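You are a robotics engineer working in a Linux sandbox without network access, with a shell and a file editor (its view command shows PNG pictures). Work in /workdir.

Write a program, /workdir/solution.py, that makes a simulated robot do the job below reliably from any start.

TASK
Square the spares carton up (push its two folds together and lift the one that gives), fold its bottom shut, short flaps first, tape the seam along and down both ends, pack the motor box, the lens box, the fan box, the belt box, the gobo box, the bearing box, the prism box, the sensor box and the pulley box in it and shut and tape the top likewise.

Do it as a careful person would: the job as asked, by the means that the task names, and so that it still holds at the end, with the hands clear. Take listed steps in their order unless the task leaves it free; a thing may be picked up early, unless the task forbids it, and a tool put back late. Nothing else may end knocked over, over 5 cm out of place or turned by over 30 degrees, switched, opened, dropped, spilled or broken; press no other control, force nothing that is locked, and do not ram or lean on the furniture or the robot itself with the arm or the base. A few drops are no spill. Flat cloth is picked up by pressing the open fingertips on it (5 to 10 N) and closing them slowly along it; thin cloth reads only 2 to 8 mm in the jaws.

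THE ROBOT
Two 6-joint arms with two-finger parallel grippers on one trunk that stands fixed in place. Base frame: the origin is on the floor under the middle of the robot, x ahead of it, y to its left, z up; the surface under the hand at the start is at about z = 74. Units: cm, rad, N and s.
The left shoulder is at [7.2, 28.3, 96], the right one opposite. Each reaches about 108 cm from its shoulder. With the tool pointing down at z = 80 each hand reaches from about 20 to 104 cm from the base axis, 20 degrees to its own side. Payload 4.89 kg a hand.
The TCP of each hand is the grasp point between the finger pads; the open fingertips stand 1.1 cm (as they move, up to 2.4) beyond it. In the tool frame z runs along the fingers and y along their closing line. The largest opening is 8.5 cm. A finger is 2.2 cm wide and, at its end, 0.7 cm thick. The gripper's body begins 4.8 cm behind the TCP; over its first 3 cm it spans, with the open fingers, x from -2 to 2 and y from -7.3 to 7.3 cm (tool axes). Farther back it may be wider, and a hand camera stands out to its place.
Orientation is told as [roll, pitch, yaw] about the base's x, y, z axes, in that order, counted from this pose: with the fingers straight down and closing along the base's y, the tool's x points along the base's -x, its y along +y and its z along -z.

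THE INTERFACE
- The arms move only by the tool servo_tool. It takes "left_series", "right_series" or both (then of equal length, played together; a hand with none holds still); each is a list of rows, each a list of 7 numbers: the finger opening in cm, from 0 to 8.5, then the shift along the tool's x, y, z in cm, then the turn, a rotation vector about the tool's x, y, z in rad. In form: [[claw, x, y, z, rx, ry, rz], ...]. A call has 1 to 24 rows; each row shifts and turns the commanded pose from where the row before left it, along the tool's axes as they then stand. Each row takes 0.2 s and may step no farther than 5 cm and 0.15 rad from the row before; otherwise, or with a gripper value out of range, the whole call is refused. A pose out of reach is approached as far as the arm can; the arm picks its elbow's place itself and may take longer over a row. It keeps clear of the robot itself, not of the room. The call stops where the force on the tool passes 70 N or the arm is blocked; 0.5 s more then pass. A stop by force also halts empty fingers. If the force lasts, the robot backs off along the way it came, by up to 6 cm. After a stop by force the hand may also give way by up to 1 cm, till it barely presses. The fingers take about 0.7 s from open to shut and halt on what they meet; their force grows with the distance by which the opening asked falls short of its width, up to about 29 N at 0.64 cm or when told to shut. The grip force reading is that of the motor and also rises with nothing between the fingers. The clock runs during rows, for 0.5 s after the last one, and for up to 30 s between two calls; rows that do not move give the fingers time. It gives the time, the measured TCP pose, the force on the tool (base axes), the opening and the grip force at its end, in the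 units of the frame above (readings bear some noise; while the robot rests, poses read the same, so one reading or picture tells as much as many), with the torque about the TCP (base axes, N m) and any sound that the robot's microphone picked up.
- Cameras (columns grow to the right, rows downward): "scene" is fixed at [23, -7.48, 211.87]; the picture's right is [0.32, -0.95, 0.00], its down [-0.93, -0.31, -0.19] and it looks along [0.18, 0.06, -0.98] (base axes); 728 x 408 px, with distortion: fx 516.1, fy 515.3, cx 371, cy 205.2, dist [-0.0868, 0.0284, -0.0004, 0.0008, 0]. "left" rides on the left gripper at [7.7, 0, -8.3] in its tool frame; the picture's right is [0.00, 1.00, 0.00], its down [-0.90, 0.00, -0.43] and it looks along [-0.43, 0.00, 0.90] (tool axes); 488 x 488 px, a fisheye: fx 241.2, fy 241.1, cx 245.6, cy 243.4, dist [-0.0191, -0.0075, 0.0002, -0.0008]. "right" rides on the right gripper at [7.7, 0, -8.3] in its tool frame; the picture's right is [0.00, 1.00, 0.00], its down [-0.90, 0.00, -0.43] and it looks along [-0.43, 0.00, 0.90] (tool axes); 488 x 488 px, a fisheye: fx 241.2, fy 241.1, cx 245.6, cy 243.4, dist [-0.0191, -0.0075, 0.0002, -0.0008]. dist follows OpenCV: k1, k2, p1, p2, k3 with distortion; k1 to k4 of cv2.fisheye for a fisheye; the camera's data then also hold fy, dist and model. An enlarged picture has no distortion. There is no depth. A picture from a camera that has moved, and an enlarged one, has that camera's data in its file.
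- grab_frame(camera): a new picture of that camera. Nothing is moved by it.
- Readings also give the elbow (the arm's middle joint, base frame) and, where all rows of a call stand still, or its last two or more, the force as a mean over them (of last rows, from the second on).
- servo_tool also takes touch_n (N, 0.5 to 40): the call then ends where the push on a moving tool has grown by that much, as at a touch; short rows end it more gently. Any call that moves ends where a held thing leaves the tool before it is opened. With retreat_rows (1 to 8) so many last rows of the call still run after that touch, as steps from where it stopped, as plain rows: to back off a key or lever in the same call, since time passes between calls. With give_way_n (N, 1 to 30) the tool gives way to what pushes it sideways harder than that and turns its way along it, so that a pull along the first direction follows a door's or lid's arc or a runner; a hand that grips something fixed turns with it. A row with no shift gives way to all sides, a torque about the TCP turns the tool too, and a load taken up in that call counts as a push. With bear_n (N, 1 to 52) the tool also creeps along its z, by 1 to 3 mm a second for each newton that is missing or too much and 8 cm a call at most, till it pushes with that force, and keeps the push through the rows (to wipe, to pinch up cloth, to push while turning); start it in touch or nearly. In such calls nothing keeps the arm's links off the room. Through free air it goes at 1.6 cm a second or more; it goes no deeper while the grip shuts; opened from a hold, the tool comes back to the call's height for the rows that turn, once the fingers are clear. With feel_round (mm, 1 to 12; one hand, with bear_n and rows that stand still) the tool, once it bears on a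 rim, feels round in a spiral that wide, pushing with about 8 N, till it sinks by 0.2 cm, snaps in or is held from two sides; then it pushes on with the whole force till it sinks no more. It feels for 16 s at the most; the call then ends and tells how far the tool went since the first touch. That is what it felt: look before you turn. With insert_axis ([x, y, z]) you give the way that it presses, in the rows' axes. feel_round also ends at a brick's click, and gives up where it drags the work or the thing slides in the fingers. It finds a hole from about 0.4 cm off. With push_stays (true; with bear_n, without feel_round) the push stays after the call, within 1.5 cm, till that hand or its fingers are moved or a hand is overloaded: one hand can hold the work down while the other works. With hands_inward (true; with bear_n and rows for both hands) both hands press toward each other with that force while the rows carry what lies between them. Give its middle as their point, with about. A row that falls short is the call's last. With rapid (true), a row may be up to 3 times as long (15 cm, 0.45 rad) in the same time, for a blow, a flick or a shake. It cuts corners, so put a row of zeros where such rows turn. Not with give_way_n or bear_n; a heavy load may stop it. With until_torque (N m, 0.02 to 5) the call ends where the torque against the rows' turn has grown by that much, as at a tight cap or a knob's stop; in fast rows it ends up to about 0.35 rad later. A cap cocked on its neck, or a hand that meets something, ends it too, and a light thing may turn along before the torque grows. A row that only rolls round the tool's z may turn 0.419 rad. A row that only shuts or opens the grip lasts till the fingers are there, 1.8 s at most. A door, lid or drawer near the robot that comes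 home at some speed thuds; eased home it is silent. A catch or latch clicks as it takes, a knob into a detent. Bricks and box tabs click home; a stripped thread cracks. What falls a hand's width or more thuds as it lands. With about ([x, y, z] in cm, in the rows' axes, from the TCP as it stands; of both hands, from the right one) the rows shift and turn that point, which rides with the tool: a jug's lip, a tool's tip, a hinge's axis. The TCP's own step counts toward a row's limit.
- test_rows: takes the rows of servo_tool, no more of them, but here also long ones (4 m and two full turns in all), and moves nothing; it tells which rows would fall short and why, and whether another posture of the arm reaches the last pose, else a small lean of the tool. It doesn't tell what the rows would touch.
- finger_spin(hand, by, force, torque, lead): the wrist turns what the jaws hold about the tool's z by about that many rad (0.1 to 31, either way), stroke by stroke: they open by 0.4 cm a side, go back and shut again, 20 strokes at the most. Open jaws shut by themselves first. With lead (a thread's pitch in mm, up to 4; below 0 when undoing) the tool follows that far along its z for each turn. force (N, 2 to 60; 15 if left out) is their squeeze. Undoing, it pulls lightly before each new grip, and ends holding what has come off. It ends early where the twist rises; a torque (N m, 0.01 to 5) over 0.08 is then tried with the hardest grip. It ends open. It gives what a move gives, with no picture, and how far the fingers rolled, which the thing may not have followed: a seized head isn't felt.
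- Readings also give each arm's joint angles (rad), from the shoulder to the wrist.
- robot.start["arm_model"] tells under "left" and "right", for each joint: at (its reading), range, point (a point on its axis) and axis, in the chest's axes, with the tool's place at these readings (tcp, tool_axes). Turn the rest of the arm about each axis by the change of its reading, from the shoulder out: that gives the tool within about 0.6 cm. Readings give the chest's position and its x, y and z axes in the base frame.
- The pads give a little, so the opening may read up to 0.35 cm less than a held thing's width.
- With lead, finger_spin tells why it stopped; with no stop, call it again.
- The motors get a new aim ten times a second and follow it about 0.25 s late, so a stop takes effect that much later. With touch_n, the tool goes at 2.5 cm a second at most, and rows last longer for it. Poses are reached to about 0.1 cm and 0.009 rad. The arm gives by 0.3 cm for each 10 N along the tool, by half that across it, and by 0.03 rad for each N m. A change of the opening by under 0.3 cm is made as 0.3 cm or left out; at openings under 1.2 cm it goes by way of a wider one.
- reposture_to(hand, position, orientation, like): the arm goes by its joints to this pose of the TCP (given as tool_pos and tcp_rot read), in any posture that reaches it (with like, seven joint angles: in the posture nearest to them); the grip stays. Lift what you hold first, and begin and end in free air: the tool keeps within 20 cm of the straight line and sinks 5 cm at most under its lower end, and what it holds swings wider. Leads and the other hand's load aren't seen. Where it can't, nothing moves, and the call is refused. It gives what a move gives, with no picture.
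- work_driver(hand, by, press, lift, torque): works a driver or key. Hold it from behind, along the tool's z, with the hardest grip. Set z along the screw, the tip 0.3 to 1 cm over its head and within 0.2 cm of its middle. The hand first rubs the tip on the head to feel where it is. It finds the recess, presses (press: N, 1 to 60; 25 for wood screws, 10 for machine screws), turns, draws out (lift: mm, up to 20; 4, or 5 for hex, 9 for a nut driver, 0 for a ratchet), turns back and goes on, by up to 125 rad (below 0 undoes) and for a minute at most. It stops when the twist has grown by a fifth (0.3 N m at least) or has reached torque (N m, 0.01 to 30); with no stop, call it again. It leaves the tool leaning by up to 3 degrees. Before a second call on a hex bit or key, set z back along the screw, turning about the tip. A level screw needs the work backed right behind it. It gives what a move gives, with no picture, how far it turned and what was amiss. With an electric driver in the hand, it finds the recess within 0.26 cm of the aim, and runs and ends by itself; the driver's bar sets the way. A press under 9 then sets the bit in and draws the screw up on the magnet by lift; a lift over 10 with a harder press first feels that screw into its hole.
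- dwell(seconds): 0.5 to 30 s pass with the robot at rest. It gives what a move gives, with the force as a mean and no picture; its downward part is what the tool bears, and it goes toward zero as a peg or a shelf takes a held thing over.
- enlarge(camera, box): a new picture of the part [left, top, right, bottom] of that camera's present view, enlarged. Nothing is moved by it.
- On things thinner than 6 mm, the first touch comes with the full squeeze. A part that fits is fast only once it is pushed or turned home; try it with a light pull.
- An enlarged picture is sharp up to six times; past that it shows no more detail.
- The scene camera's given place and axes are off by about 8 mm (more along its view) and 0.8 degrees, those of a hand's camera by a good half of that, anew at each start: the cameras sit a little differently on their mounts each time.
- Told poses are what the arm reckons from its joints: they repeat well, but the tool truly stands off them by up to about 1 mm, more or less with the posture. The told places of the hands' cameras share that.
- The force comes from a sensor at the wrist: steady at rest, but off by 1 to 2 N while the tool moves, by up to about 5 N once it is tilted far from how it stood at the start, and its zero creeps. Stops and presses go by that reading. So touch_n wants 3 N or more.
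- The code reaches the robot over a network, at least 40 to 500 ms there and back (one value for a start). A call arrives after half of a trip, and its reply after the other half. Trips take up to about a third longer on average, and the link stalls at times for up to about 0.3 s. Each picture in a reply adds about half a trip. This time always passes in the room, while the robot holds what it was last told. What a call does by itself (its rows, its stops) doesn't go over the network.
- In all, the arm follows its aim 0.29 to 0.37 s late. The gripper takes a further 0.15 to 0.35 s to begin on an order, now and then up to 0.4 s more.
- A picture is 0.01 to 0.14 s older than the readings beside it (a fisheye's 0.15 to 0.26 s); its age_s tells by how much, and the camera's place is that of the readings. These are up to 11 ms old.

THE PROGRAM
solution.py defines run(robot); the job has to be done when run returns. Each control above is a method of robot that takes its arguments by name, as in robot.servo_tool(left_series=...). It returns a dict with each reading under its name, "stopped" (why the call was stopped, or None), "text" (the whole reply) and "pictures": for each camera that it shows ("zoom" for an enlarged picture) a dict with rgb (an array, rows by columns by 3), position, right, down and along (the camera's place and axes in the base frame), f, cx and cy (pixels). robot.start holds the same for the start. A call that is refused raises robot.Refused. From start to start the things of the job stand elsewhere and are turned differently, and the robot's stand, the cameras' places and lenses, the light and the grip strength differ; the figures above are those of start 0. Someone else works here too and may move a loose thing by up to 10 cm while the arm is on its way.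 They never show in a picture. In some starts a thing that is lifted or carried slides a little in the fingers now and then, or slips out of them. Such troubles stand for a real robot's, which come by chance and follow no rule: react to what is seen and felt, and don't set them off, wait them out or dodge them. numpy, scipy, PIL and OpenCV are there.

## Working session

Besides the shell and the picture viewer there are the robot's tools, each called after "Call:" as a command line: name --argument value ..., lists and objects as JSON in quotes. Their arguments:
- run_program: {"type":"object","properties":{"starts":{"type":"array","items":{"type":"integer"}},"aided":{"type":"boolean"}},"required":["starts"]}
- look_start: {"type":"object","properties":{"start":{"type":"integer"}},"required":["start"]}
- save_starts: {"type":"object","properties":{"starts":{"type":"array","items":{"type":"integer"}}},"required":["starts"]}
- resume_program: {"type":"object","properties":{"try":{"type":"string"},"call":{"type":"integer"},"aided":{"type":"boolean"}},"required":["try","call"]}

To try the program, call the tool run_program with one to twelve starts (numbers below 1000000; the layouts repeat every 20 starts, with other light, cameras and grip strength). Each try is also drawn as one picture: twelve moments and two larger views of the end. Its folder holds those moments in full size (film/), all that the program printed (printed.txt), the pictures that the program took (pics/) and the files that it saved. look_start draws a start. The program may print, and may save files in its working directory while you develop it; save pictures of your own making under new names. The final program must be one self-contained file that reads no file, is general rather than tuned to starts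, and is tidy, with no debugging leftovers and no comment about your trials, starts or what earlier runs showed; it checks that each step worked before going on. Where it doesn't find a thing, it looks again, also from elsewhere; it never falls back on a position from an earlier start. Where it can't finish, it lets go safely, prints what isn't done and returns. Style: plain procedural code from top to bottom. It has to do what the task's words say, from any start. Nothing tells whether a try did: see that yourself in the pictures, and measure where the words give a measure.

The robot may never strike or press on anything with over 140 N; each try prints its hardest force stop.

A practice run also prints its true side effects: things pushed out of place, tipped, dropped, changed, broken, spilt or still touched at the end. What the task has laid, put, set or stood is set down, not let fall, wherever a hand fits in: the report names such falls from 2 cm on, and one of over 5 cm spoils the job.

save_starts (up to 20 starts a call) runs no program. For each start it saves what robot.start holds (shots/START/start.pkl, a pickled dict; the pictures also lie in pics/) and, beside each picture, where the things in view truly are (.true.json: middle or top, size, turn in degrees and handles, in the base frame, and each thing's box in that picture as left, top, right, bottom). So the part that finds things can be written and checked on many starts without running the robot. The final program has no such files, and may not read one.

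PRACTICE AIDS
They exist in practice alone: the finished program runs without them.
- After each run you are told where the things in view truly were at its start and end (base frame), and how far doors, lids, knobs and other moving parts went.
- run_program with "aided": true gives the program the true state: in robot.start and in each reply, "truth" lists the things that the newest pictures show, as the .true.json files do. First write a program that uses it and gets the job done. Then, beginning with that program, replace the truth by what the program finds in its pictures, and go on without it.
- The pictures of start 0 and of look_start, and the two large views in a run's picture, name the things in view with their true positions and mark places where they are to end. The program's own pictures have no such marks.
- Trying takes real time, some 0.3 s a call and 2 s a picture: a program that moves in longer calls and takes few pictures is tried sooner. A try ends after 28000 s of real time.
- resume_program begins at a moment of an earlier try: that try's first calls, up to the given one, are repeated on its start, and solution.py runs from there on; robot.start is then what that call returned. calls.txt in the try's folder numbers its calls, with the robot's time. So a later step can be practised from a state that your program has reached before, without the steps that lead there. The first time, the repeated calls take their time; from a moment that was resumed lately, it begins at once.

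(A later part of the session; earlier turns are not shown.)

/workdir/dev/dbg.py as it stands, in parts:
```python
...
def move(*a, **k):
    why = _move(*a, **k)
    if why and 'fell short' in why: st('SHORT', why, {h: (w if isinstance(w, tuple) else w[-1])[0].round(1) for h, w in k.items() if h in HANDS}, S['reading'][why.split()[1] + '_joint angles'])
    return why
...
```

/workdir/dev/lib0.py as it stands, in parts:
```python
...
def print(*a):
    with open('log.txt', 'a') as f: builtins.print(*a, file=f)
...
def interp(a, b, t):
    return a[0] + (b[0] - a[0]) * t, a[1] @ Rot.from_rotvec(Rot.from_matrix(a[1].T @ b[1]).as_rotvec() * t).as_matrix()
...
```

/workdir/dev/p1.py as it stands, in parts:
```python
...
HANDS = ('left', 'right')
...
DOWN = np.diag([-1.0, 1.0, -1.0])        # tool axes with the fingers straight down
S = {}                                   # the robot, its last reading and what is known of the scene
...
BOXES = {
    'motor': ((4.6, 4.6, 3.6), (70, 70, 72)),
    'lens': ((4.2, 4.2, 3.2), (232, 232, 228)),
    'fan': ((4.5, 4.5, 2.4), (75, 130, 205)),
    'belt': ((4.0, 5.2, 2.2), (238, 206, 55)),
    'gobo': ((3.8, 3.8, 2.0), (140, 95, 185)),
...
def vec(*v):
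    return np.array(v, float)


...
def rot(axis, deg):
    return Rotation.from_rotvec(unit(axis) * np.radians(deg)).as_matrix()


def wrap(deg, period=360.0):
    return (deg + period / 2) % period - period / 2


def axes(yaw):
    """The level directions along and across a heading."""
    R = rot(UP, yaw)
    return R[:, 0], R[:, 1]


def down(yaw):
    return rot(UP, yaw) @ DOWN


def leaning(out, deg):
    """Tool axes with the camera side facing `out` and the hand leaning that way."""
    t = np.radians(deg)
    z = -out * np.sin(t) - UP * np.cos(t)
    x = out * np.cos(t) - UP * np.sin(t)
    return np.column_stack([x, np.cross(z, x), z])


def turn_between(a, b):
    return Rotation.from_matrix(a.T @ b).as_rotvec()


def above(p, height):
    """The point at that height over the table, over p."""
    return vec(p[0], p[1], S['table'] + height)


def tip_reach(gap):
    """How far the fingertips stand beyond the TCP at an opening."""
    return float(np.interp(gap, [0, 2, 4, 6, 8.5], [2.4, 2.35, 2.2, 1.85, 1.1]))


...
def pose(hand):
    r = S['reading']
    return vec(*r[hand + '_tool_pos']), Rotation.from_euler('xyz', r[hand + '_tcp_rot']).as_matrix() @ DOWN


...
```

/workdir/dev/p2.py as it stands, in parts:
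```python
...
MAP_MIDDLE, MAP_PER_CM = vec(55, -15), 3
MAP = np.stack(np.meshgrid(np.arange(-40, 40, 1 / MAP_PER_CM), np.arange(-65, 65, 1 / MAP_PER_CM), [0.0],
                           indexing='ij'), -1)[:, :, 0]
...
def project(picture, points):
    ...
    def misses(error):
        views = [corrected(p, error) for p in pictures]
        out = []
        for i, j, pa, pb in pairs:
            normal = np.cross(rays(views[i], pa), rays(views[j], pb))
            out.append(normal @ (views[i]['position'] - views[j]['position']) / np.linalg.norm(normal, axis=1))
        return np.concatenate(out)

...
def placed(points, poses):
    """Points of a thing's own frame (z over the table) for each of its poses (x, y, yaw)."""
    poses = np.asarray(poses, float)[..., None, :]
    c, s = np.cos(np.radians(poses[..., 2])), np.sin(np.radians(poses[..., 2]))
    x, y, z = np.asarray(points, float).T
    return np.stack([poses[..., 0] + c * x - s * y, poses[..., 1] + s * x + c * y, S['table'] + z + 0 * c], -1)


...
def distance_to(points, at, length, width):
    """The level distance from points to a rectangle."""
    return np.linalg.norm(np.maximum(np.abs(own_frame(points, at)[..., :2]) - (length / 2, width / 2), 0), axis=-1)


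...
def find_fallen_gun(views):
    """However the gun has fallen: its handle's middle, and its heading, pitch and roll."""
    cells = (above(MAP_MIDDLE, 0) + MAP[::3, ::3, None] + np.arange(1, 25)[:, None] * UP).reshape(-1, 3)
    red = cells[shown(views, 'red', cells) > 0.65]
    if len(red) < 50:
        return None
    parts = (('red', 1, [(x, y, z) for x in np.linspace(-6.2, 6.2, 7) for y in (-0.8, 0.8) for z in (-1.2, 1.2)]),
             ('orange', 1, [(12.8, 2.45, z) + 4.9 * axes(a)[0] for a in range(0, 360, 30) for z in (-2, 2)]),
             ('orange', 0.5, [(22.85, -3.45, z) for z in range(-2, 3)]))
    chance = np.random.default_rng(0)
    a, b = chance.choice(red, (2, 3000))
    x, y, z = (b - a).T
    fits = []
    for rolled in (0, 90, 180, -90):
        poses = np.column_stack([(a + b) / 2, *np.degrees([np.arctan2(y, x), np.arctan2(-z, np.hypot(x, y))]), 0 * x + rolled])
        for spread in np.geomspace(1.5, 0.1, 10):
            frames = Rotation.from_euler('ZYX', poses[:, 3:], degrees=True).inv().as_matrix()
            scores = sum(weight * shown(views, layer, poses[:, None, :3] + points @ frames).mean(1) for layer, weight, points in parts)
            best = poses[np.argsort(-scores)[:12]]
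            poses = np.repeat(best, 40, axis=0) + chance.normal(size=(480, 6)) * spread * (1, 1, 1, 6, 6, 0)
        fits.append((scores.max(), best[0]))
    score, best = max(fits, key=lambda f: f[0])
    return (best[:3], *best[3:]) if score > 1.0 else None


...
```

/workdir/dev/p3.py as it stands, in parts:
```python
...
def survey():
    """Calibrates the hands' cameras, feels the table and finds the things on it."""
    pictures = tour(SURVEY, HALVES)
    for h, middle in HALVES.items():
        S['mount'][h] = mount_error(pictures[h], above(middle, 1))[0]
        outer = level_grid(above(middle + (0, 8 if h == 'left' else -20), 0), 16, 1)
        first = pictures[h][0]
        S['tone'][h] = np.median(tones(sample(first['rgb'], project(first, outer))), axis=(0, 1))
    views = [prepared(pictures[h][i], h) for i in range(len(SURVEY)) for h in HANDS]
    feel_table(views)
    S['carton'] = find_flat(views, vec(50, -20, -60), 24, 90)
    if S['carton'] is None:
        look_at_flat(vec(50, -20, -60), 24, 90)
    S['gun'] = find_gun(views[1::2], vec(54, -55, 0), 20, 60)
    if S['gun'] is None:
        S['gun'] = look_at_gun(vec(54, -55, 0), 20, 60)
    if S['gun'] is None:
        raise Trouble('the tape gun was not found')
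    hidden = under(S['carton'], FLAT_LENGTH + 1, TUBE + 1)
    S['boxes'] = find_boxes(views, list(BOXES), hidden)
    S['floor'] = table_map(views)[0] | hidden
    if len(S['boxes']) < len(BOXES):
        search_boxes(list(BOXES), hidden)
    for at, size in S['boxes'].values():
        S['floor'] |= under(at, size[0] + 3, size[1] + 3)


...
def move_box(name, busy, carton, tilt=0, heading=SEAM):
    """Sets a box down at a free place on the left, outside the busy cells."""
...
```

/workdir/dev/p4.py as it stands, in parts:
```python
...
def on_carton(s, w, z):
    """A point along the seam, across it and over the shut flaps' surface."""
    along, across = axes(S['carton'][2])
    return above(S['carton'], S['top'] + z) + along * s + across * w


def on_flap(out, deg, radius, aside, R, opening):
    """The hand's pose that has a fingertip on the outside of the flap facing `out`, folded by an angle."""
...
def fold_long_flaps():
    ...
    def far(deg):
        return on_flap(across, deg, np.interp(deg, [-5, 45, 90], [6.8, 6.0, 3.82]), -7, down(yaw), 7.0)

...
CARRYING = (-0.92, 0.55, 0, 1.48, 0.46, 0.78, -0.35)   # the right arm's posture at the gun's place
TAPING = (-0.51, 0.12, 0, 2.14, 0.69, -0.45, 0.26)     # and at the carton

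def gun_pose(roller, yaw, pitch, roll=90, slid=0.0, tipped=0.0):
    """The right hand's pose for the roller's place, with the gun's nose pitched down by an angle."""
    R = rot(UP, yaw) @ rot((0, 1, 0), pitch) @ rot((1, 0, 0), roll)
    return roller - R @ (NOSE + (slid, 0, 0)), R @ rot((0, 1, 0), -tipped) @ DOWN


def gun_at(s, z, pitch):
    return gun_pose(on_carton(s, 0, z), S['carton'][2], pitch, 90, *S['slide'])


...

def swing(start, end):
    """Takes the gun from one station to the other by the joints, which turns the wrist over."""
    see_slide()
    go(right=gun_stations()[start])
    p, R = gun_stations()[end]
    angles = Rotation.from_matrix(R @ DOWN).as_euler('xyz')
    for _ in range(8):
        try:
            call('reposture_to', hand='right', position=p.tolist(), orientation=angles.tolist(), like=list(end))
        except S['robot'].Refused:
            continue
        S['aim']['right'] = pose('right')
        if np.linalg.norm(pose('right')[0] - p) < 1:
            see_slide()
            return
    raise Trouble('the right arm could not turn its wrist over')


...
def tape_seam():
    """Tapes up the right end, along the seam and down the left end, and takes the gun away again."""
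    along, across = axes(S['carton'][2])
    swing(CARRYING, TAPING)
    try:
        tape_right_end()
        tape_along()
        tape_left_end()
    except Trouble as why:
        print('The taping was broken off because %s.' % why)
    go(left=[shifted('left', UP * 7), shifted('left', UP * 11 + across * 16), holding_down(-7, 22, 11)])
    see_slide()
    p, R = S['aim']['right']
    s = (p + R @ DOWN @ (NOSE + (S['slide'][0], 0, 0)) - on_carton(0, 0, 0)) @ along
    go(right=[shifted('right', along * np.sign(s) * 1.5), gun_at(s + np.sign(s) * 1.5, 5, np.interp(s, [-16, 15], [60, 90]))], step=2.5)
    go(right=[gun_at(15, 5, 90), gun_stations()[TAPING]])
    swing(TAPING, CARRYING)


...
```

Call:
resume_program --try "097_start206" --call 377 --aided true

```text
start 206: the program ran to its end; ended at 652 s after 21 calls; force stops 0; side effects: none; picture: runs/099_start206/film.png
truly, at the start (base frame, cm): spares carton middle [53.3, -23.9, 74.2], turned -100.0 degrees; motor box middle [69.0, 19.9, 75.8], turned 62.0 degrees; spares carton inside top [49.1, -23.1, 81.8], turned -100.0 degrees; lens box middle [71.2, -7.0, 75.6], turned -11.0 degrees; fan box middle [37.2, 12.9, 75.2], turned -106.0 degrees; belt box middle [47.3, -5.0, 75.1], turned -113.0 degrees; gobo box middle [42.8, 5.1, 75.0], turned -110.0 degrees; bearing box middle [51.2, 11.5, 75.4], turned -1.0 degrees; prism box middle [73.2, 5.0, 75.5], turned -143.0 degrees; sensor box middle [62.7, 9.2, 75.0], turned -107.0 degrees; pulley box middle [55.3, -6.6, 75.3], turned -88.0 degrees; spares carton back top flap middle [59.1, -40.2, 75.1], turned to 0.0 degrees (shut 90.0, open 0.0); spares carton front top flap middle [61.8, -25.4, 74.2], turned to 0.0 degrees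 (shut 90.0, open 0.0); spares carton back wall middle [50.6, -38.6, 75.1], turned to 178.0 degrees (shut 90.0, open 0.0); spares carton left top flap middle [62.0, -21.9, 74.8], turned to 0.0 degrees (shut 90.0, open 0.0); spares carton left wall middle [53.9, -20.4, 74.8], turned to 2.0 degrees (shut 90.0, open 0.0)
truly, at the end (base frame, cm): spares carton middle [44.1, -19.7, 86.4], turned -55.0 degrees; motor box middle [69.0, 19.9, 75.8], turned 62.0 degrees; spares carton inside top [50.4, -15.2, 90.6], turned -55.0 degrees; lens box middle [68.7, 28.7, 75.6], turned 35.0 degrees; fan box middle [38.6, 14.7, 75.2], turned -55.0 degrees; belt box middle [52.5, 23.9, 75.1], turned -145.0 degrees; gobo box middle [45.5, 19.9, 75.0], turned -55.0 degrees; bearing box middle [51.4, 14.6, 75.4], turned 35.0 degrees; prism box middle [61.0, 23.2, 75.5], turned -145.0 degrees; sensor box middle [61.7, 14.6, 75.0], turned -145.0 degrees; pulley box middle [38.7, 24.9, 75.3], turned -55.0 degrees; spares carton back bottom flap middle [53.8, -13.3, 91.2], turned to 90.3 degrees (shut 90.0, open 0.0); spares carton back wall middle [56.9, -11.1, 86.4], turned to 91.6 degrees (shut 90.0, open 0.0); spares carton left bottom flap middle [46.2, -9.5, 90.8], turned to 90.0 degrees (shut 90.0, open 0.0); red tape gun middle [63.9, -65.8, 76.9], turned 17.0 degrees; spares carton left wall middle [44.0, -6.3, 86.4], turned to 88.4 degrees (shut 90.0, open 0.0)
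truly, parts that move: spares carton back top flap turns from 90 (shut) to 0 (open) degrees: 0 at the start, 0 to 0 on the way, 0 at the end; spares carton front top flap turns from 90 (shut) to 0 (open) degrees: 0 at the start, 0 to 0 on the way, 0 at the end; spares carton back wall turns from 90 (shut) to 0 (open) degrees: 178 at the start, 69.8 to 178 on the way, 91.6 at the end; spares carton left top flap turns from 90 (shut) to 0 (open) degrees: 0 at the start, 0 to 0 on the way, 0 at the end; spares carton left wall turns from 90 (shut) to 0 (open) degrees: 2 at the start, 2 to 110.2 on the way, 88.4 at the end; spares carton right top flap turns from 90 (shut) to 0 (open) degrees: -0 at the start, -0 to -0 on the way, -0 at the end; spares carton right wall turns from 90 (shut) to 0 (open) degrees: 2 at the start, 2 to 110.2 on the way, 88.4 at the end; spares carton left bottom flap turns from 90 (shut) to 0 (open) degrees: 0 at the start, 0 to 92.9 on the way, 90 at the end
```

```bash
cd /workdir/dev; cut -c1-200 ../runs/099*/log.txt
```

```text
  look_at_gun() #384 -> [ 72.12 -63.75  17.28]
  look_at_gun() #397 -> [ 63.87 -65.9   16.9 ]
== fetch_gun1 at #397 t652 mine [ 50.36 -15.34 -55.75] true [44.1, -19.7, 86.4] -55.0 90 in [50.4, -15.2, 90.6] -55.0 bbf=90 bw=92 lbf=90 lw=88 rbf=90
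gun [ 63.79 -66.06  16.95]
    end #398 [44.1, -19.7, 86.4] -55.0 90 in [50.4, -15.2, 90.6] -55.0 bbf=90.3 bw=91.6 lbf=90.0 lw=88.4
```

```bash
cd /workdir/dev; awk 'length>120 {print FILENAME":"FNR": "length": "$0}' p?.py | cut -c1-200; python3 - <<'E'
import ast,re
src=''.join(open('p%d.py'%i).read() for i in range(1,6))
t=ast.parse(src)
names=[n.name for n in t.body if isinstance(n,(ast.FunctionDef,ast.ClassDef))]
for n in t.body:
    if isinstance(n,ast.Assign):
        for x in ast.walk(n.targets[0]):
            if isinstance(x,ast.Name): names.append(x.id)
print([n for n in names if len(re.findall(r'\b%s\b'%n,src))<2])
for f in ast.walk(t):
    if isinstance(f,ast.FunctionDef):
        st={x.id for x in ast.walk(f) if isinstance(x,ast.Name) and isinstance(x.ctx,ast.Store)}|{a.arg for a in f.args.args}
        ld={x.id for x in ast.walk(f) if isinstance(x,ast.Name) and isinstance(x.ctx,ast.Load)}
        if st-ld-{'_'}: print(f.name, st-ld-{'_'})
        if st&set(names): print('shadow',f.name, st&set(names))
E
```

```text
p1.py:137: 127:     return [[float(v) for v in (b[2], *a[1].T @ (b[0] - a[0]), *turn_between(a[1], b[1]))] for a, b in zip(states, states[1:])]
p2.py:91: 121:         error = least_squares(lambda e: np.r_[misses(e), np.repeat(0.04 * e, 12)], error, loss='cauchy', f_scale=scale).x
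p2.py:220: 137:         pixels = project(v, placed((points + np.linspace(-1.2, 1.2, 25)[:, None, None] * normals).reshape(-1, 3), at)).reshape(25, -1, 2)
p2.py:223: 121:         misses.append(np.column_stack([normals[:, :2], np.radians(np.cross(points, normals)[:, 2]), np.ones(len(points)),
p2.py:226: 137:     x, y, turn, _ = least_squares(lambda e: np.r_[misses[:, :4] @ e - misses[:, 4], 0.1 * e], np.zeros(4), loss='soft_l1', f_scale=0.2).x
p2.py:293: 127:         poses = np.column_stack([(a + b) / 2, *np.degrees([np.arctan2(y, x), np.arctan2(-z, np.hypot(x, y))]), 0 * x + rolled])
p2.py:296: 135:             scores = sum(weight * shown(views, layer, poses[:, None, :3] + points @ frames).mean(1) for layer, weight, points in parts)
p2.py:369: 121:     tried = 255 * np.minimum(light[..., None] * ((vec(*BOXES[name][1]) / 255) ** 2.2 + glare[..., None]), 1) ** (1 / 2.2)
p3.py:46: 123:     if not any(move(left=(above(spot, z), DOWN), step=step, touch_n=4) for z, step in ((3.6, 0.3), (1.4, 0.1), (-1, 0.1))):
p3.py:165: 123:         cost = (8 * max(2 - clear, 0) + 0.6 * max(6 - room_at(S['floor'], hand).min(), 0) + (wrap(yaw - heading) / 90) ** 2
p3.py:302: 130:     offsets = sorted(range(-10, 11), key=lambda o: 0.1 * abs(o) - min(distance_to_gun(fingers(at, 0, wide, 0, o)['right'][0]), 4))
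p3.py:424: 125:                   (above(S['bench'], high), heading, half, -spin), (above(S['bench'], new_height + 1), heading, half, -spin)]
p4.py:46: 123:     """Folds both short flaps at once and leaves the left hand's open fingers holding them; tells whether it feels them."""
p4.py:73: 121:         return on_flap(-across, deg, np.interp(deg, [-5, 45, 90], [7.3, 6.5, 5.2]), 4, leaning(axes(yaw - 30)[0], 45), 0)
p4.py:213: 132:         return rot(along, np.interp(up, [0.1, 0.6], [lean, 0])) @ rot(across, np.interp(up, [0.6, 1], [0, -20])) @ down(S['gun'][2])
p4.py:219: 134:         move(right=[(end + span * up ** vec(1.7, 1.7, 1), hand(up)) for up in np.linspace(1, 0, 11)], step=1.0, turn=0.08, touch_n=40)
p4.py:236: 125:             move(right=(start + (1 - t) * (near - start) * (1, 1, 0), down(yaw + (S['gun'][2] - yaw) * t)), step=2, turn=0.1)
p4.py:242: 122:     """Checks that the gun lies in its place; if not, slides it there, or searches the table for it and brings it back."""
p4.py:356: 136:     go(right=[shifted('right', along * np.sign(s) * 1.5), gun_at(s + np.sign(s) * 1.5, 5, np.interp(s, [-16, 15], [60, 90]))], step=2.5)
p4.py:370: 121:         contrast.append((np.median(orange[:, :3], axis=1) - orange[:, 3:].mean(1)) * [s != hidden_end for s, _ in spots])
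p5.py:56: 136:         move_box(name, distance_to(above(MAP_MIDDLE, 0) + MAP, *carton) < 10, carton, 30, S['carton'][2] + np.degrees(np.arctan2(y, x)))
p5.py:132: 122:     S.update(robot=robot, reading=robot.start, heard='', moved=False, table=74.0, mount={}, tone={}, packed=[], missed=[])
[]
shadow tip_reach {'gap'}
shadow fit {'swing'}
shadow fit_block {'swing'}
shadow find_flat {'swing'}
shadow find_gun {'swing'}
shadow pair_of_views {'swing'}
shadow look_at_flat {'swing'}
shadow look_at_gun {'swing'}
on_flap {'across'}
shadow gun_pose {'roll'}
```

```bash
cd /workdir/dev; python3 - <<'E'
def sub(f,*pairs):
    s=open(f).read()
    for a,b in pairs:
        assert s.count(a)==1,(f,a,s.count(a))
        s=s.replace(a,b)
    open(f,'w').write(s)
sub('p1.py',
("    return [[float(v) for v in (b[2], *a[1].T @ (b[0] - a[0]), *turn_between(a[1], b[1]))] for a, b in zip(states, states[1:])]",
 "    return [[float(v) for v in (b[2], *a[1].T @ (b[0] - a[0]), *turn_between(a[1], b[1]))]\n            for a, b in zip(states, states[1:])]"),
("def tip_reach(gap):","def tip_reach(opening):"),("np.interp(gap, [0, 2","np.interp(opening, [0, 2"))
sub('p2.py',
("        error = least_squares(lambda e: np.r_[misses(e), np.repeat(0.04 * e, 12)], error, loss='cauchy', f_scale=scale).x\n    return error, int((np.abs(misses(error)) < 0.1).sum())",
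 "        error = least_squares(lambda e: np.r_[misses(e), np.repeat(0.04 * e, 12)], error,\n                              loss='cauchy', f_scale=scale).x\n    return error"),
("        pixels = project(v, placed((points + np.linspace(-1.2, 1.2, 25)[:, None, None] * normals).reshape(-1, 3), at)).reshape(25, -1, 2)",
 "        crossings = points + np.linspace(-1.2, 1.2, 25)[:, None, None] * normals\n        pixels = project(v, placed(crossings.reshape(-1, 3), at)).reshape(25, -1, 2)"),
("        misses.append(np.column_stack([normals[:, :2], np.radians(np.cross(points, normals)[:, 2]), np.ones(len(points)),\n                                       (values.mean(0) - 0.5) * 2.5])[sharp])",
 "        misses.append(np.column_stack([normals[:, :2], np.radians(np.cross(points, normals)[:, 2]),\n                                       np.ones(len(points)), (values.mean(0) - 0.5) * 2.5])[sharp])"),
("0.1 * e], np.zeros(4), loss='soft_l1', f_scale=0.2).x","0.1 * e], np.zeros(4),\n                                  loss='soft_l1', f_scale=0.2).x"),
("        poses = np.column_stack([(a + b) / 2, *np.degrees([np.arctan2(y, x), np.arctan2(-z, np.hypot(x, y))]), 0 * x + rolled])",
 "        poses = np.column_stack([(a + b) / 2, yaw, pitch, np.full(len(a), rolled)])"),
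("    x, y, z = (b - a).T\n    fits = []","    x, y, z = (b - a).T\n    yaw, pitch = np.degrees([np.arctan2(y, x), np.arctan2(-z, np.hypot(x, y))])\n    fits = []"),
("points @ frames).mean(1) for layer, weight, points in parts)","points @ frames).mean(1)\n                         for layer, weight, points in parts)"),
("    tried = 255 * np.minimum(light[..., None] * ((vec(*BOXES[name][1]) / 255) ** 2.2 + glare[..., None]), 1) ** (1 / 2.2)",
 "    linear = (vec(*BOXES[name][1]) / 255) ** 2.2\n    tried = 255 * np.minimum(light[..., None] * (linear + glare[..., None]), 1) ** (1 / 2.2)"))
sub('p3.py',
("above(middle, 1))[0]","above(middle, 1))"),
("    if not any(move(left=(above(spot, z), DOWN), step=step, touch_n=4) for z, step in ((3.6, 0.3), (1.4, 0.1), (-1, 0.1))):",
 "    legs = ((3.6, 0.3), (1.4, 0.1), (-1, 0.1))\n    if not any(move(left=(above(spot, z), DOWN), step=step, touch_n=4) for z, step in legs):"),
(".min(), 0) + (wrap(yaw - heading) / 90) ** 2\n                + 2 * sum(",".min(), 0)\n                + (wrap(yaw - heading) / 90) ** 2 + 2 * sum("),
("    offsets = sorted(range(-10, 11), key=lambda","    offsets = sorted(range(-10, 11),\n                     key=lambda"),
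("heading, half, -spin), (above(S['bench'], new_height + 1)","heading, half, -spin),\n                  (above(S['bench'], new_height + 1)"))
sub('p4.py',
('"""Folds both short flaps at once and leaves the left hand\'s open fingers holding them; tells whether it feels them."""',
 '"""Folds both short flaps at once and leaves the left hand\'s open fingers on them; tells whether it feels them."""'),
("        return on_flap(-across, deg, np.interp(deg, [-5, 45, 90], [7.3, 6.5, 5.2]), 4, leaning(axes(yaw - 30)[0], 45), 0)",
 "        radius = np.interp(deg, [-5, 45, 90], [7.3, 6.5, 5.2])\n        return on_flap(-across, deg, radius, 4, leaning(axes(yaw - 30)[0], 45), 0)"),
("        return on_flap(across, deg, np.interp(deg, [-5, 45, 90], [6.8, 6.0, 3.82]), -7, down(yaw), 7.0)",
 "        radius = np.interp(deg, [-5, 45, 90], [6.8, 6.0, 3.82])\n        return on_flap(across, deg, radius, -7, down(yaw), 7.0)"),
("        return rot(along, np.interp(up, [0.1, 0.6], [lean, 0])) @ rot(across, np.interp(up, [0.6, 1], [0, -20])) @ down(S['gun'][2])",
 "        sideways, backward = np.interp(up, [0.1, 0.6], [lean, 0]), np.interp(up, [0.6, 1], [0, -20])\n        return rot(along, sideways) @ rot(across, backward) @ down(S['gun'][2])"),
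("np.linspace(1, 0, 11)], step=1.0, turn=0.08, touch_n=40)","np.linspace(1, 0, 11)],\n             step=1.0, turn=0.08, touch_n=40)"),
("down(yaw + (S['gun'][2] - yaw) * t)), step=2, turn=0.1)","down(yaw + (S['gun'][2] - yaw) * t)),\n                 step=2, turn=0.1)"),
('"""Checks that the gun lies in its place; if not, slides it there, or searches the table for it and brings it back."""',
 '"""Checks that the gun lies in its place; if not, slides it there, or searches the table and carries it there."""'),
("np.sign(s) * 1.5), gun_at(s + np.sign(s)","np.sign(s) * 1.5),\n              gun_at(s + np.sign(s)"),
("        contrast.append((np.median(orange[:, :3], axis=1) - orange[:, 3:].mean(1)) * [s != hidden_end for s, _ in spots])",
 "        visible = [s != hidden_end for s, _ in spots]\n        contrast.append((np.median(orange[:, :3], axis=1) - orange[:, 3:].mean(1)) * visible)"),
("def swing(start, end):","def turn_wrist(start, end):"),("    swing(CARRYING, TAPING)","    turn_wrist(CARRYING, TAPING)"),("    swing(TAPING, CARRYING)","    turn_wrist(TAPING, CARRYING)"),
("pitch, roll=90, slid","pitch, rolled=90, slid"),("rot((1, 0, 0), roll)","rot((1, 0, 0), rolled)"),
("    along, across = axes(S['carton'][2])\n    if abs(out @ along)","    along = axes(S['carton'][2])[0]\n    if abs(out @ along)"))
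sub('p5.py',
("        move_box(name, distance_to(above(MAP_MIDDLE, 0) + MAP, *carton) < 10, carton, 30, S['carton'][2] + np.degrees(np.arctan2(y, x)))",
 "        close_by = distance_to(above(MAP_MIDDLE, 0) + MAP, *carton) < 10\n        move_box(name, close_by, carton, 30, S['carton'][2] + np.degrees(np.arctan2(y, x)))"),
("    S.update(robot=robot, reading=robot.start, heard='', moved=False, table=74.0, mount={}, tone={}, packed=[], missed=[])\n    S.update(aim={h: pose(h) for h in HANDS}, opening={h: 8.5 for h in HANDS})",
 "    S.update(robot=robot, reading=robot.start, heard='', moved=False, table=74.0, mount={}, tone={})\n    S.update(aim={h: pose(h) for h in HANDS}, opening={h: 8.5 for h in HANDS}, packed=[], missed=[])"),
("        except Trouble as why:\n            print('Stopped","        except (Trouble, robot.Refused) as why:\n            print('Stopped"))
E
awk 'length>120 {print FILENAME":"FNR}' p?.py; grep -n "swing\|mount_error" dbg.py; ./mk.sh p1.py p2.py p3.py p4.py p5.py; wc ../solution.py; grep -n -i "dbg\|truth\|open(\|import\|trial\|pickle" ../solution.py
```

```text
 1617  9189 69360 ../solution.py
2:import re
4:import cv2
5:import numpy as np
6:from scipy.optimize import least_squares, linear_sum_assignment
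7:from scipy.spatial.transform import Rotation
```

Call:
run_program --starts '[212,213,214,215,216,217,218,219,220,221,222,223]'

```text
start 212: the program ran to its end; ended at 1089 s after 588 calls; force stops 0; side effects: none; picture: runs/100_start212/film.png
truly, at the start (base frame, cm): spares carton middle [46.0, -19.5, 74.2], turned -90.0 degrees; motor box middle [73.1, 5.6, 75.8], turned 128.0 degrees; spares carton inside top [41.8, -19.5, 81.8], turned -90.0 degrees; lens box middle [52.8, -1.6, 75.6], turned -79.0 degrees; fan box middle [47.3, 10.0, 75.2], turned 33.0 degrees; belt box middle [65.6, 8.5, 75.1], turned -13.0 degrees; gobo box middle [58.6, 6.6, 75.0], turned -166.0 degrees; bearing box middle [73.2, 19.5, 75.4], turned -28.0 degrees; prism box middle [57.6, 20.1, 75.5], turned 23.0 degrees; sensor box middle [39.0, 3.4, 75.0], turned -43.0 degrees; pulley box middle [37.6, -3.7, 75.3], turned 112.0 degrees; spares carton back top flap middle [54.6, -34.5, 75.1], turned to 0.0 degrees (shut 90.0, open 0.0); spares carton back wall middle [46.0, -34.5, 75.1], turned to 178.0 degrees (shut 90.0, open 0.0); spares carton front top flap middle [54.6, -19.5, 74.2], turned to 0.0 degrees (shut 90.0, open 0.0); spares carton left top flap middle [54.2, -16.0, 74.8], turned to 0.0 degrees (shut 90.0, open 0.0); spares carton left wall middle [46.0, -16.0, 74.8], turned to 2.0 degrees (shut 90.0, open 0.0)
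truly, at the end (base frame, cm): spares carton middle [44.4, -19.7, 86.4], turned -56.0 degrees; motor box middle [68.7, 31.4, 75.8], turned 126.0 degrees; spares carton inside top [50.7, -15.4, 90.6], turned -56.0 degrees; fan box middle [47.3, 14.6, 75.2], turned 35.0 degrees; belt box middle [65.6, 14.7, 75.1], turned -55.0 degrees; gobo box middle [65.0, 23.8, 75.0], turned -145.0 degrees; bearing box middle [73.2, 19.5, 75.4], turned -28.0 degrees; prism box middle [57.6, 20.1, 75.5], turned 23.0 degrees; sensor box middle [38.7, 14.7, 75.0], turned -55.0 degrees; pulley box middle [35.1, 21.4, 75.3], turned -145.0 degrees; spares carton right bottom flap middle [55.0, -21.6, 91.0], turned to 87.9 degrees (shut 90.0, open 0.0); spares carton left bottom flap middle [46.7, -9.4, 91.0], turned to 87.9 degrees (shut 90.0, open 0.0); spares carton left wall middle [44.6, -6.2, 86.4], turned to 88.9 degrees (shut 90.0, open 0.0); spares carton right wall middle [57.0, -24.8, 86.4], turned to 88.9 degrees (shut 90.0, open 0.0); spares carton front bottom flap middle [46.9, -18.0, 93.6], turned to 52.1 degrees (shut 90.0, open 0.0); spares carton back bottom flap middle [54.8, -13.0, 93.6], turned to 52.1 degrees (shut 90.0, open 0.0)
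truly, parts that move: spares carton back top flap turns from 90 (shut) to 0 (open) degrees: 0 at the start, 0 to 0 on the way, 0 at the end; spares carton back wall turns from 90 (shut) to 0 (open) degrees: 178 at the start, 70.7 to 178 on the way, 91.1 at the end; spares carton front top flap turns from 90 (shut) to 0 (open) degrees: 0 at the start, 0 to 0 on the way, 0 at the end; spares carton left top flap turns from 90 (shut) to 0 (open) degrees: 0 at the start, 0 to 0 on the way, 0 at the end; spares carton left wall turns from 90 (shut) to 0 (open) degrees: 2 at the start, 2 to 109.3 on the way, 88.9 at the end; spares carton left bottom flap turns from 90 (shut) to 0 (open) degrees: 0 at the start, 0 to 92.5 on the way, 87.9 at the end; spares carton right wall turns from 90 (shut) to 0 (open) degrees: 2 at the start, 2 to 90 on the way, 88.9 at the end; spares carton back bottom flap turns from 90 (shut) to 0 (open) degrees: 0 at the start, 0 to 90.3 on the way, 52.1 at the end
The tape gun slipped and is not back in its place.
The tape gun slipped and is not back in its place.
The tape gun slipped and is not back in its place.
The tape gun slipped and is not back in its place.
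Stopped because the seam could not be shut and taped. Not done: shutting and taping the bottom, turning the carton upright, packing the boxes, shutting and taping the top.

start 213: the program ran to its end; ended at 1124 s after 718 calls; force stops 0; side effects: none; picture: runs/100_start213/film.png
truly, at the start (base frame, cm): spares carton middle [44.1, -15.8, 74.2], turned -55.0 degrees; motor box middle [40.7, 6.5, 75.8], turned 74.0 degrees; spares carton inside top [40.7, -18.3, 81.8], turned -55.0 degrees; lens box middle [58.5, 21.2, 75.6], turned 140.0 degrees; fan box middle [48.7, 21.7, 75.2], turned -78.0 degrees; belt box middle [63.7, -5.7, 75.1], turned 15.0 degrees; gobo box middle [64.2, 29.8, 75.0], turned -129.0 degrees; bearing box middle [60.1, 8.9, 75.4], turned -85.0 degrees; prism box middle [57.9, 2.3, 75.5], turned 119.0 degrees; sensor box middle [73.6, 3.0, 75.0], turned -89.0 degrees; pulley box middle [35.1, 13.7, 75.3], turned -33.0 degrees; spares carton back wall middle [52.8, -28.1, 75.1], turned to 178.0 degrees (shut 90.0, open 0.0); spares carton back top flap middle [59.8, -23.1, 75.1], turned to 0.0 degrees (shut 90.0, open 0.0); spares carton front top flap middle [51.2, -10.8, 74.2], turned to 0.0 degrees (shut 90.0, open 0.0); spares carton back bottom flap middle [45.7, -33.1, 75.1], turned to 0.0 degrees (shut 90.0, open 0.0); spares carton left wall middle [42.1, -13.0, 74.8], turned to 2.0 degrees (shut 90.0, open 0.0)
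truly, at the end (base frame, cm): spares carton middle [56.5, -10.5, 79.0], turned -55.0 degrees; spares carton right top flap middle [54.4, -21.1, 83.4], turned to 90.0 degrees (shut 90.0, open 0.0); spares carton left top flap middle [46.1, -8.9, 83.4], turned to 90.0 degrees (shut 90.0, open 0.0); spares carton right wall middle [56.6, -24.2, 79.0], turned to 88.6 degrees (shut 90.0, open 0.0); spares carton left wall middle [43.9, -5.8, 79.0], turned to 88.6 degrees (shut 90.0, open 0.0); spares carton back top flap middle [47.2, -17.3, 83.8], turned to 90.3 degrees (shut 90.0, open 0.0); spares carton front top flap middle [53.3, -12.7, 83.8], turned to 90.3 degrees (shut 90.0, open 0.0); spares carton back wall middle [44.0, -19.5, 79.0], turned to 91.4 degrees (shut 90.0, open 0.0); red tape gun middle [52.2, -55.0, 76.9], turned 15.0 degrees; carton leaflet middle [86.0, -25.9, 87.3], turned -102.0 degrees
truly, parts that move: spares carton back wall turns from 90 (shut) to 0 (open) degrees: 178 at the start, 70 to 178 on the way, 91.4 at the end; spares carton back top flap turns from 90 (shut) to 0 (open) degrees: 0 at the start, 0 to 90.4 on the way, 90.3 at the end; spares carton front top flap turns from 90 (shut) to 0 (open) degrees: 0 at the start, 0 to 90.3 on the way, 90.3 at the end; spares carton back bottom flap turns from 90 (shut) to 0 (open) degrees: 0 at the start, 0 to 90.3 on the way, 90 at the end; spares carton left wall turns from 90 (shut) to 0 (open) degrees: 2 at the start, 2 to 110 on the way, 88.6 at the end; spares carton left top flap turns from 90 (shut) to 0 (open) degrees: 0 at the start, 0 to 91.4 on the way, 90 at the end; spares carton right top flap turns from 90 (shut) to 0 (open) degrees: -0 at the start, -0 to 91 on the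 way, 90 at the end; spares carton right bottom flap turns from 90 (shut) to 0 (open) degrees: -0 at the start, -0 to 92.3 on the way, 89.7 at the end
The carton is packed, and taped at the bottom and the top.

start 214: the program ran to its end; ended at 1770 s after 900 calls; force stops 0; side effects: none; picture: runs/100_start214/film.png
truly, at the start (base frame, cm): spares carton middle [34.2, -1.6, 74.2], turned -97.0 degrees; motor box middle [63.8, 4.6, 75.8], turned -98.0 degrees; spares carton inside top [30.0, -1.1, 81.8], turned -97.0 degrees; lens box middle [56.7, 13.3, 75.6], turned -47.0 degrees; fan box middle [39.8, 28.6, 75.2], turned 118.0 degrees; belt box middle [66.0, 22.9, 75.1], turned 58.0 degrees; gobo box middle [68.3, 11.5, 75.0], turned -175.0 degrees; bearing box middle [42.5, 17.2, 75.4], turned -32.0 degrees; prism box middle [39.8, 36.8, 75.5], turned 65.0 degrees; sensor box middle [30.1, 18.5, 75.0], turned -79.0 degrees; pulley box middle [57.4, 2.9, 75.3], turned 17.0 degrees; spares carton back top flap middle [41.1, -17.5, 75.1], turned to 0.0 degrees (shut 90.0, open 0.0); carton leaflet middle [78.5, -21.6, 87.3], turned -93.0 degrees; spares carton front top flap middle [42.8, -2.6, 74.2], turned to 0.0 degrees (shut 90.0, open 0.0); spares carton back wall middle [32.5, -16.5, 75.1], turned to 178.0 degrees (shut 90.0, open 0.0); spares carton left top flap middle [42.8, 0.9, 74.8], turned to 0.0 degrees (shut 90.0, open 0.0)
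truly, at the end (base frame, cm): spares carton middle [56.6, -9.1, 79.0], turned -56.0 degrees; spares carton right top flap middle [54.3, -19.8, 83.4], turned to 90.0 degrees (shut 90.0, open 0.0); spares carton left top flap middle [46.4, -7.4, 83.4], turned to 90.0 degrees (shut 90.0, open 0.0); spares carton right wall middle [56.6, -22.9, 79.0], turned to 87.4 degrees (shut 90.0, open 0.0); spares carton left wall middle [44.2, -4.3, 79.0], turned to 87.4 degrees (shut 90.0, open 0.0); spares carton back top flap middle [47.3, -16.0, 83.8], turned to 90.3 degrees (shut 90.0, open 0.0); spares carton front top flap middle [53.4, -11.2, 83.8], turned to 90.3 degrees (shut 90.0, open 0.0); carton leaflet middle [78.5, -21.6, 87.3], turned -93.0 degrees; spares carton back wall middle [44.2, -18.1, 79.0], turned to 92.6 degrees (shut 90.0, open 0.0); red tape gun middle [43.6, -44.1, 76.9], turned -12.0 degrees
truly, parts that move: spares carton back top flap turns from 90 (shut) to 0 (open) degrees: 0 at the start, 0 to 90.4 on the way, 90.3 at the end; spares carton front top flap turns from 90 (shut) to 0 (open) degrees: 0 at the start, -5 to 90.3 on the way, 90.3 at the end; spares carton back wall turns from 90 (shut) to 0 (open) degrees: 178 at the start, 70.2 to 178 on the way, 92.6 at the end; spares carton left top flap turns from 90 (shut) to 0 (open) degrees: 0 at the start, 0 to 91 on the way, 90 at the end; spares carton right top flap turns from 90 (shut) to 0 (open) degrees: -0 at the start, -0 to 90.5 on the way, 90 at the end; spares carton left wall turns from 90 (shut) to 0 (open) degrees: 2 at the start, 2 to 109.8 on the way, 87.4 at the end; spares carton left bottom flap turns from 90 (shut) to 0 (open) degrees: 0 at the start, 0 to 92.1 on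 the way, 89.7 at the end; spares carton front bottom flap turns from 90 (shut) to 0 (open) degrees: 0 at the start, 0 to 90.4 on the way, 90 at the end
The carton is packed, and taped at the bottom and the top.

start 215: the program ran to its end; ended at 1205 s after 740 calls; force stops 0; side effects: none; picture: runs/100_start215/film.png
truly, at the start (base frame, cm): motor box middle [55.0, 9.6, 75.8], turned 76.0 degrees; spares carton inside top [46.8, -21.9, 81.8], turned 13.0 degrees; lens box middle [70.2, 4.9, 75.6], turned -23.0 degrees; fan box middle [63.0, 8.6, 75.2], turned -160.0 degrees; belt box middle [63.4, 18.6, 75.1], turned 168.0 degrees; gobo box middle [71.5, 14.1, 75.0], turned 124.0 degrees; bearing box middle [38.1, -1.6, 75.4], turned -37.0 degrees; prism box middle [46.2, 10.7, 75.5], turned -137.0 degrees; sensor box middle [39.3, 14.6, 75.0], turned -175.0 degrees; pulley box middle [37.2, 5.1, 75.3], turned -46.0 degrees; spares carton back bottom flap middle [62.4, -22.9, 75.1], turned to 0.0 degrees (shut 90.0, open 0.0); spares carton front bottom flap middle [47.8, -26.2, 74.2], turned to 0.0 degrees (shut 90.0, open 0.0); spares carton left bottom flap middle [44.3, -26.6, 74.8], turned to 0.0 degrees (shut 90.0, open 0.0); spares carton back wall middle [60.5, -14.4, 75.1], turned to 178.0 degrees (shut 90.0, open 0.0); spares carton left wall middle [42.5, -18.5, 74.8], turned to 2.0 degrees (shut 90.0, open 0.0); red tape gun middle [54.1, -53.3, 76.9], turned -21.0 degrees
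truly, at the end (base frame, cm): spares carton middle [56.3, -10.4, 79.0], turned -55.0 degrees; spares carton right top flap middle [54.2, -21.1, 83.4], turned to 90.0 degrees (shut 90.0, open 0.0); spares carton left top flap middle [46.0, -8.9, 83.4], turned to 90.0 degrees (shut 90.0, open 0.0); spares carton right wall middle [56.5, -24.2, 79.0], turned to 88.0 degrees (shut 90.0, open 0.0); spares carton left wall middle [43.8, -5.8, 79.0], turned to 88.0 degrees (shut 90.0, open 0.0); spares carton back top flap middle [47.1, -17.4, 83.8], turned to 90.3 degrees (shut 90.0, open 0.0); spares carton front top flap middle [53.2, -12.6, 83.8], turned to 90.3 degrees (shut 90.0, open 0.0); spares carton back wall middle [44.0, -19.6, 79.0], turned to 92.0 degrees (shut 90.0, open 0.0); red tape gun middle [54.2, -52.7, 76.9], turned -19.0 degrees; carton leaflet middle [86.5, -21.1, 87.3], turned -91.0 degrees
truly, parts that move: spares carton back bottom flap turns from 90 (shut) to 0 (open) degrees: 0 at the start, -0.3 to 90.3 on the way, 90 at the end; spares carton front bottom flap turns from 90 (shut) to 0 (open) degrees: 0 at the start, 0 to 90.4 on the way, 90 at the end; spares carton left bottom flap turns from 90 (shut) to 0 (open) degrees: 0 at the start, 0 to 92.7 on the way, 89.7 at the end; spares carton back wall turns from 90 (shut) to 0 (open) degrees: 178 at the start, 69.2 to 178 on the way, 92 at the end; spares carton left wall turns from 90 (shut) to 0 (open) degrees: 2 at the start, 2 to 110.8 on the way, 88 at the end; spares carton right top flap turns from 90 (shut) to 0 (open) degrees: -0 at the start, -0 to 90.9 on the way, 90 at the end; spares carton back top flap turns from 90 (shut) to 0 (open) degrees: 0 at the start, 0 to 90.4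 on the way, 90.3 at the end; spares carton front top flap turns from 90 (shut) to 0 (open) degrees: 0 at the start, 0 to 90.3 on the way, 90.3 at the end
The carton is packed, and taped at the bottom and the top.

start 216: the program ran to its end; ended at 1460 s after 816 calls; force stops 0; side effects: none; picture: runs/100_start216/film.png
truly, at the start (base frame, cm): spares carton middle [38.2, -17.9, 74.2], turned -81.0 degrees; motor box middle [34.0, 14.3, 75.8], turned -156.0 degrees; spares carton inside top [34.0, -18.5, 81.8], turned -81.0 degrees; lens box middle [52.6, 25.1, 75.6], turned -113.0 degrees; fan box middle [60.4, 12.8, 75.2], turned 161.0 degrees; belt box middle [67.4, 5.1, 75.1], turned -145.0 degrees; gobo box middle [54.3, 5.0, 75.0], turned -159.0 degrees; bearing box middle [58.4, -3.3, 75.4], turned -64.0 degrees; prism box middle [44.7, 15.6, 75.5], turned 68.0 degrees; sensor box middle [65.3, 25.9, 75.0], turned 142.0 degrees; pulley box middle [44.2, -1.2, 75.3], turned 114.0 degrees; carton leaflet middle [81.9, -23.7, 87.3], turned -88.0 degrees; red tape gun middle [53.9, -50.7, 76.9], turned 8.0 degrees; spares carton back top flap middle [49.0, -31.4, 75.1], turned to 0.0 degrees (shut 90.0, open 0.0); spares carton back wall middle [40.5, -32.7, 75.1], turned to 178.0 degrees (shut 90.0, open 0.0)
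truly, at the end (base frame, cm): spares carton middle [56.3, -10.5, 79.0], turned -56.0 degrees; spares carton right top flap middle [54.2, -21.3, 83.4], turned to 90.0 degrees (shut 90.0, open 0.0); spares carton left top flap middle [46.1, -9.0, 83.4], turned to 90.0 degrees (shut 90.0, open 0.0); spares carton right wall middle [56.5, -24.4, 79.0], turned to 87.4 degrees (shut 90.0, open 0.0); spares carton left wall middle [43.8, -5.9, 79.0], turned to 87.4 degrees (shut 90.0, open 0.0); spares carton back top flap middle [47.2, -17.6, 83.8], turned to 90.3 degrees (shut 90.0, open 0.0); spares carton front top flap middle [53.2, -12.7, 83.8], turned to 90.3 degrees (shut 90.0, open 0.0); spares carton back wall middle [44.0, -19.7, 79.0], turned to 92.6 degrees (shut 90.0, open 0.0); red tape gun middle [53.9, -50.7, 76.9], turned 9.0 degrees; carton leaflet middle [81.9, -23.7, 87.3], turned -88.0 degrees
truly, parts that move: spares carton back top flap turns from 90 (shut) to 0 (open) degrees: 0 at the start, 0 to 90.4 on the way, 90.3 at the end; spares carton back wall turns from 90 (shut) to 0 (open) degrees: 178 at the start, 70.5 to 178 on the way, 92.6 at the end; spares carton left top flap turns from 90 (shut) to 0 (open) degrees: 0 at the start, 0 to 91.6 on the way, 90 at the end; spares carton front top flap turns from 90 (shut) to 0 (open) degrees: 0 at the start, 0 to 90.3 on the way, 90.3 at the end; spares carton left wall turns from 90 (shut) to 0 (open) degrees: 2 at the start, 2 to 109.5 on the way, 87.4 at the end; spares carton right top flap turns from 90 (shut) to 0 (open) degrees: -0 at the start, -0 to 90.9 on the way, 90 at the end; spares carton right wall turns from 90 (shut) to 0 (open) degrees: 2 at the start, 2 to 90 on the way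, 87.4 at the end; spares carton right bottom flap turns from 90 (shut) to 0 (open) degrees: -0 at the start, -0 to 92.9 on the way, 89.7 at the end
The carton is packed, and taped at the bottom and the top.

start 217: the program ran to its end; ended at 1456 s after 813 calls; force stops 0; side effects: none; picture: runs/100_start217/film.png
truly, at the start (base frame, cm): spares carton middle [62.7, -4.8, 74.2], turned -123.0 degrees; motor box middle [44.4, 33.8, 75.8], turned 97.0 degrees; spares carton inside top [59.2, -2.4, 81.8], turned -123.0 degrees; lens box middle [67.8, 21.7, 75.6], turned 57.0 degrees; fan box middle [78.0, 23.1, 75.2], turned -109.0 degrees; belt box middle [57.1, 19.3, 75.1], turned -165.0 degrees; gobo box middle [57.3, 31.3, 75.0], turned -112.0 degrees; bearing box middle [72.8, 13.1, 75.4], turned -105.0 degrees; prism box middle [79.5, 29.7, 75.5], turned 1.0 degrees; sensor box middle [67.7, 33.1, 75.0], turned 119.0 degrees; pulley box middle [48.6, 21.1, 75.3], turned -118.0 degrees; spares carton back wall middle [54.5, -17.3, 75.1], turned to 178.0 degrees (shut 90.0, open 0.0); spares carton back bottom flap middle [47.3, -12.5, 75.1], turned to 0.0 degrees (shut 90.0, open 0.0); spares carton back top flap middle [61.7, -22.0, 75.1], turned to 0.0 degrees (shut 90.0, open 0.0); spares carton right bottom flap middle [45.6, -15.7, 74.4], turned to -0.0 degrees (shut 90.0, open 0.0); spares carton front bottom flap middle [55.5, 0.0, 74.2], turned to 0.0 degrees (shut 90.0, open 0.0)
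truly, at the end (base frame, cm): spares carton middle [56.2, -10.5, 79.0], turned -56.0 degrees; motor box middle [47.2, -10.6, 76.5], turned 34.0 degrees; spares carton inside top [49.9, -14.8, 74.8], turned -56.0 degrees; lens box middle [50.1, -15.1, 75.9], turned 34.0 degrees; fan box middle [53.3, -19.8, 75.9], turned 124.0 degrees; belt box middle [53.3, -19.7, 78.2], turned -146.0 degrees; gobo box middle [47.2, -10.7, 79.3], turned -146.0 degrees; bearing box middle [50.3, -15.2, 78.9], turned -146.0 degrees; prism box middle [85.7, 22.6, 75.5], turned -4.0 degrees; sensor box middle [67.7, 33.1, 75.0], turned 119.0 degrees; pulley box middle [48.6, 21.1, 75.3], turned -118.0 degrees; spares carton front top flap middle [56.1, -10.5, 87.6], turned to 0.9 degrees (shut 90.0, open 0.0); spares carton left top flap middle [43.7, -5.8, 87.2], turned to 0.0 degrees (shut 90.0, open 0.0); spares carton back top flap middle [43.9, -19.5, 87.6], turned to 1.1 degrees (shut 90.0, open 0.0); spares carton right top flap middle [56.3, -24.3, 87.2], turned to -0.0 degrees (shut 90.0, open 0.0); spares carton left wall middle [43.7, -5.8, 79.0], turned to 87.6 degrees (shut 90.0, open 0.0)
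truly, parts that move: spares carton back wall turns from 90 (shut) to 0 (open) degrees: 178 at the start, 70.6 to 178 on the way, 92.4 at the end; spares carton back bottom flap turns from 90 (shut) to 0 (open) degrees: 0 at the start, -1.5 to 90.3 on the way, 90 at the end; spares carton back top flap turns from 90 (shut) to 0 (open) degrees: 0 at the start, 0 to 1.1 on the way, 1.1 at the end; spares carton right bottom flap turns from 90 (shut) to 0 (open) degrees: -0 at the start, -0 to 91.6 on the way, 89.7 at the end; spares carton front bottom flap turns from 90 (shut) to 0 (open) degrees: 0 at the start, 0 to 90.4 on the way, 90 at the end; spares carton left bottom flap turns from 90 (shut) to 0 (open) degrees: 0 at the start, 0 to 92 on the way, 89.7 at the end; spares carton left wall turns from 90 (shut) to 0 (open) degrees: 2 at the start, 2 to 109.4 on the way, 87.6 at the end; spares carton left top flap turns from 90 (shut) to 0 (open) degrees: 0 at the start, 0 to 0 on the way, 0 at the end
Stopped because the prism box could not be packed. Not done: packing the boxes, shutting and taping the top.

start 218: the program ran to its end; ended at 1210 s after 811 calls; force stops 1, the hardest at 70 N; side effects: none; picture: runs/100_start218/film.png
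truly, at the start (base frame, cm): spares carton middle [41.3, -6.6, 74.2], turned -120.0 degrees; motor box middle [64.5, 0.8, 75.8], turned -85.0 degrees; spares carton inside top [37.7, -4.5, 81.8], turned -120.0 degrees; lens box middle [43.5, 36.9, 75.6], turned 169.0 degrees; fan box middle [61.6, 10.4, 75.2], turned -98.0 degrees; belt box middle [48.5, 16.5, 75.1], turned 165.0 degrees; gobo box middle [56.5, 20.3, 75.0], turned 97.0 degrees; bearing box middle [41.7, 13.7, 75.4], turned -9.0 degrees; prism box middle [36.6, 25.2, 75.5], turned -95.0 degrees; sensor box middle [76.5, 16.7, 75.0], turned 31.0 degrees; pulley box middle [49.8, 24.3, 75.3], turned -32.0 degrees; spares carton left top flap middle [50.2, -7.8, 74.8], turned to 0.0 degrees (shut 90.0, open 0.0); carton leaflet middle [83.1, -10.7, 87.3], turned -85.0 degrees; spares carton front top flap middle [48.7, -11.0, 74.2], turned to 0.0 degrees (shut 90.0, open 0.0); spares carton left wall middle [43.1, -3.6, 74.8], turned to 2.0 degrees (shut 90.0, open 0.0); spares carton back top flap middle [41.1, -23.9, 75.1], turned to 0.0 degrees (shut 90.0, open 0.0)
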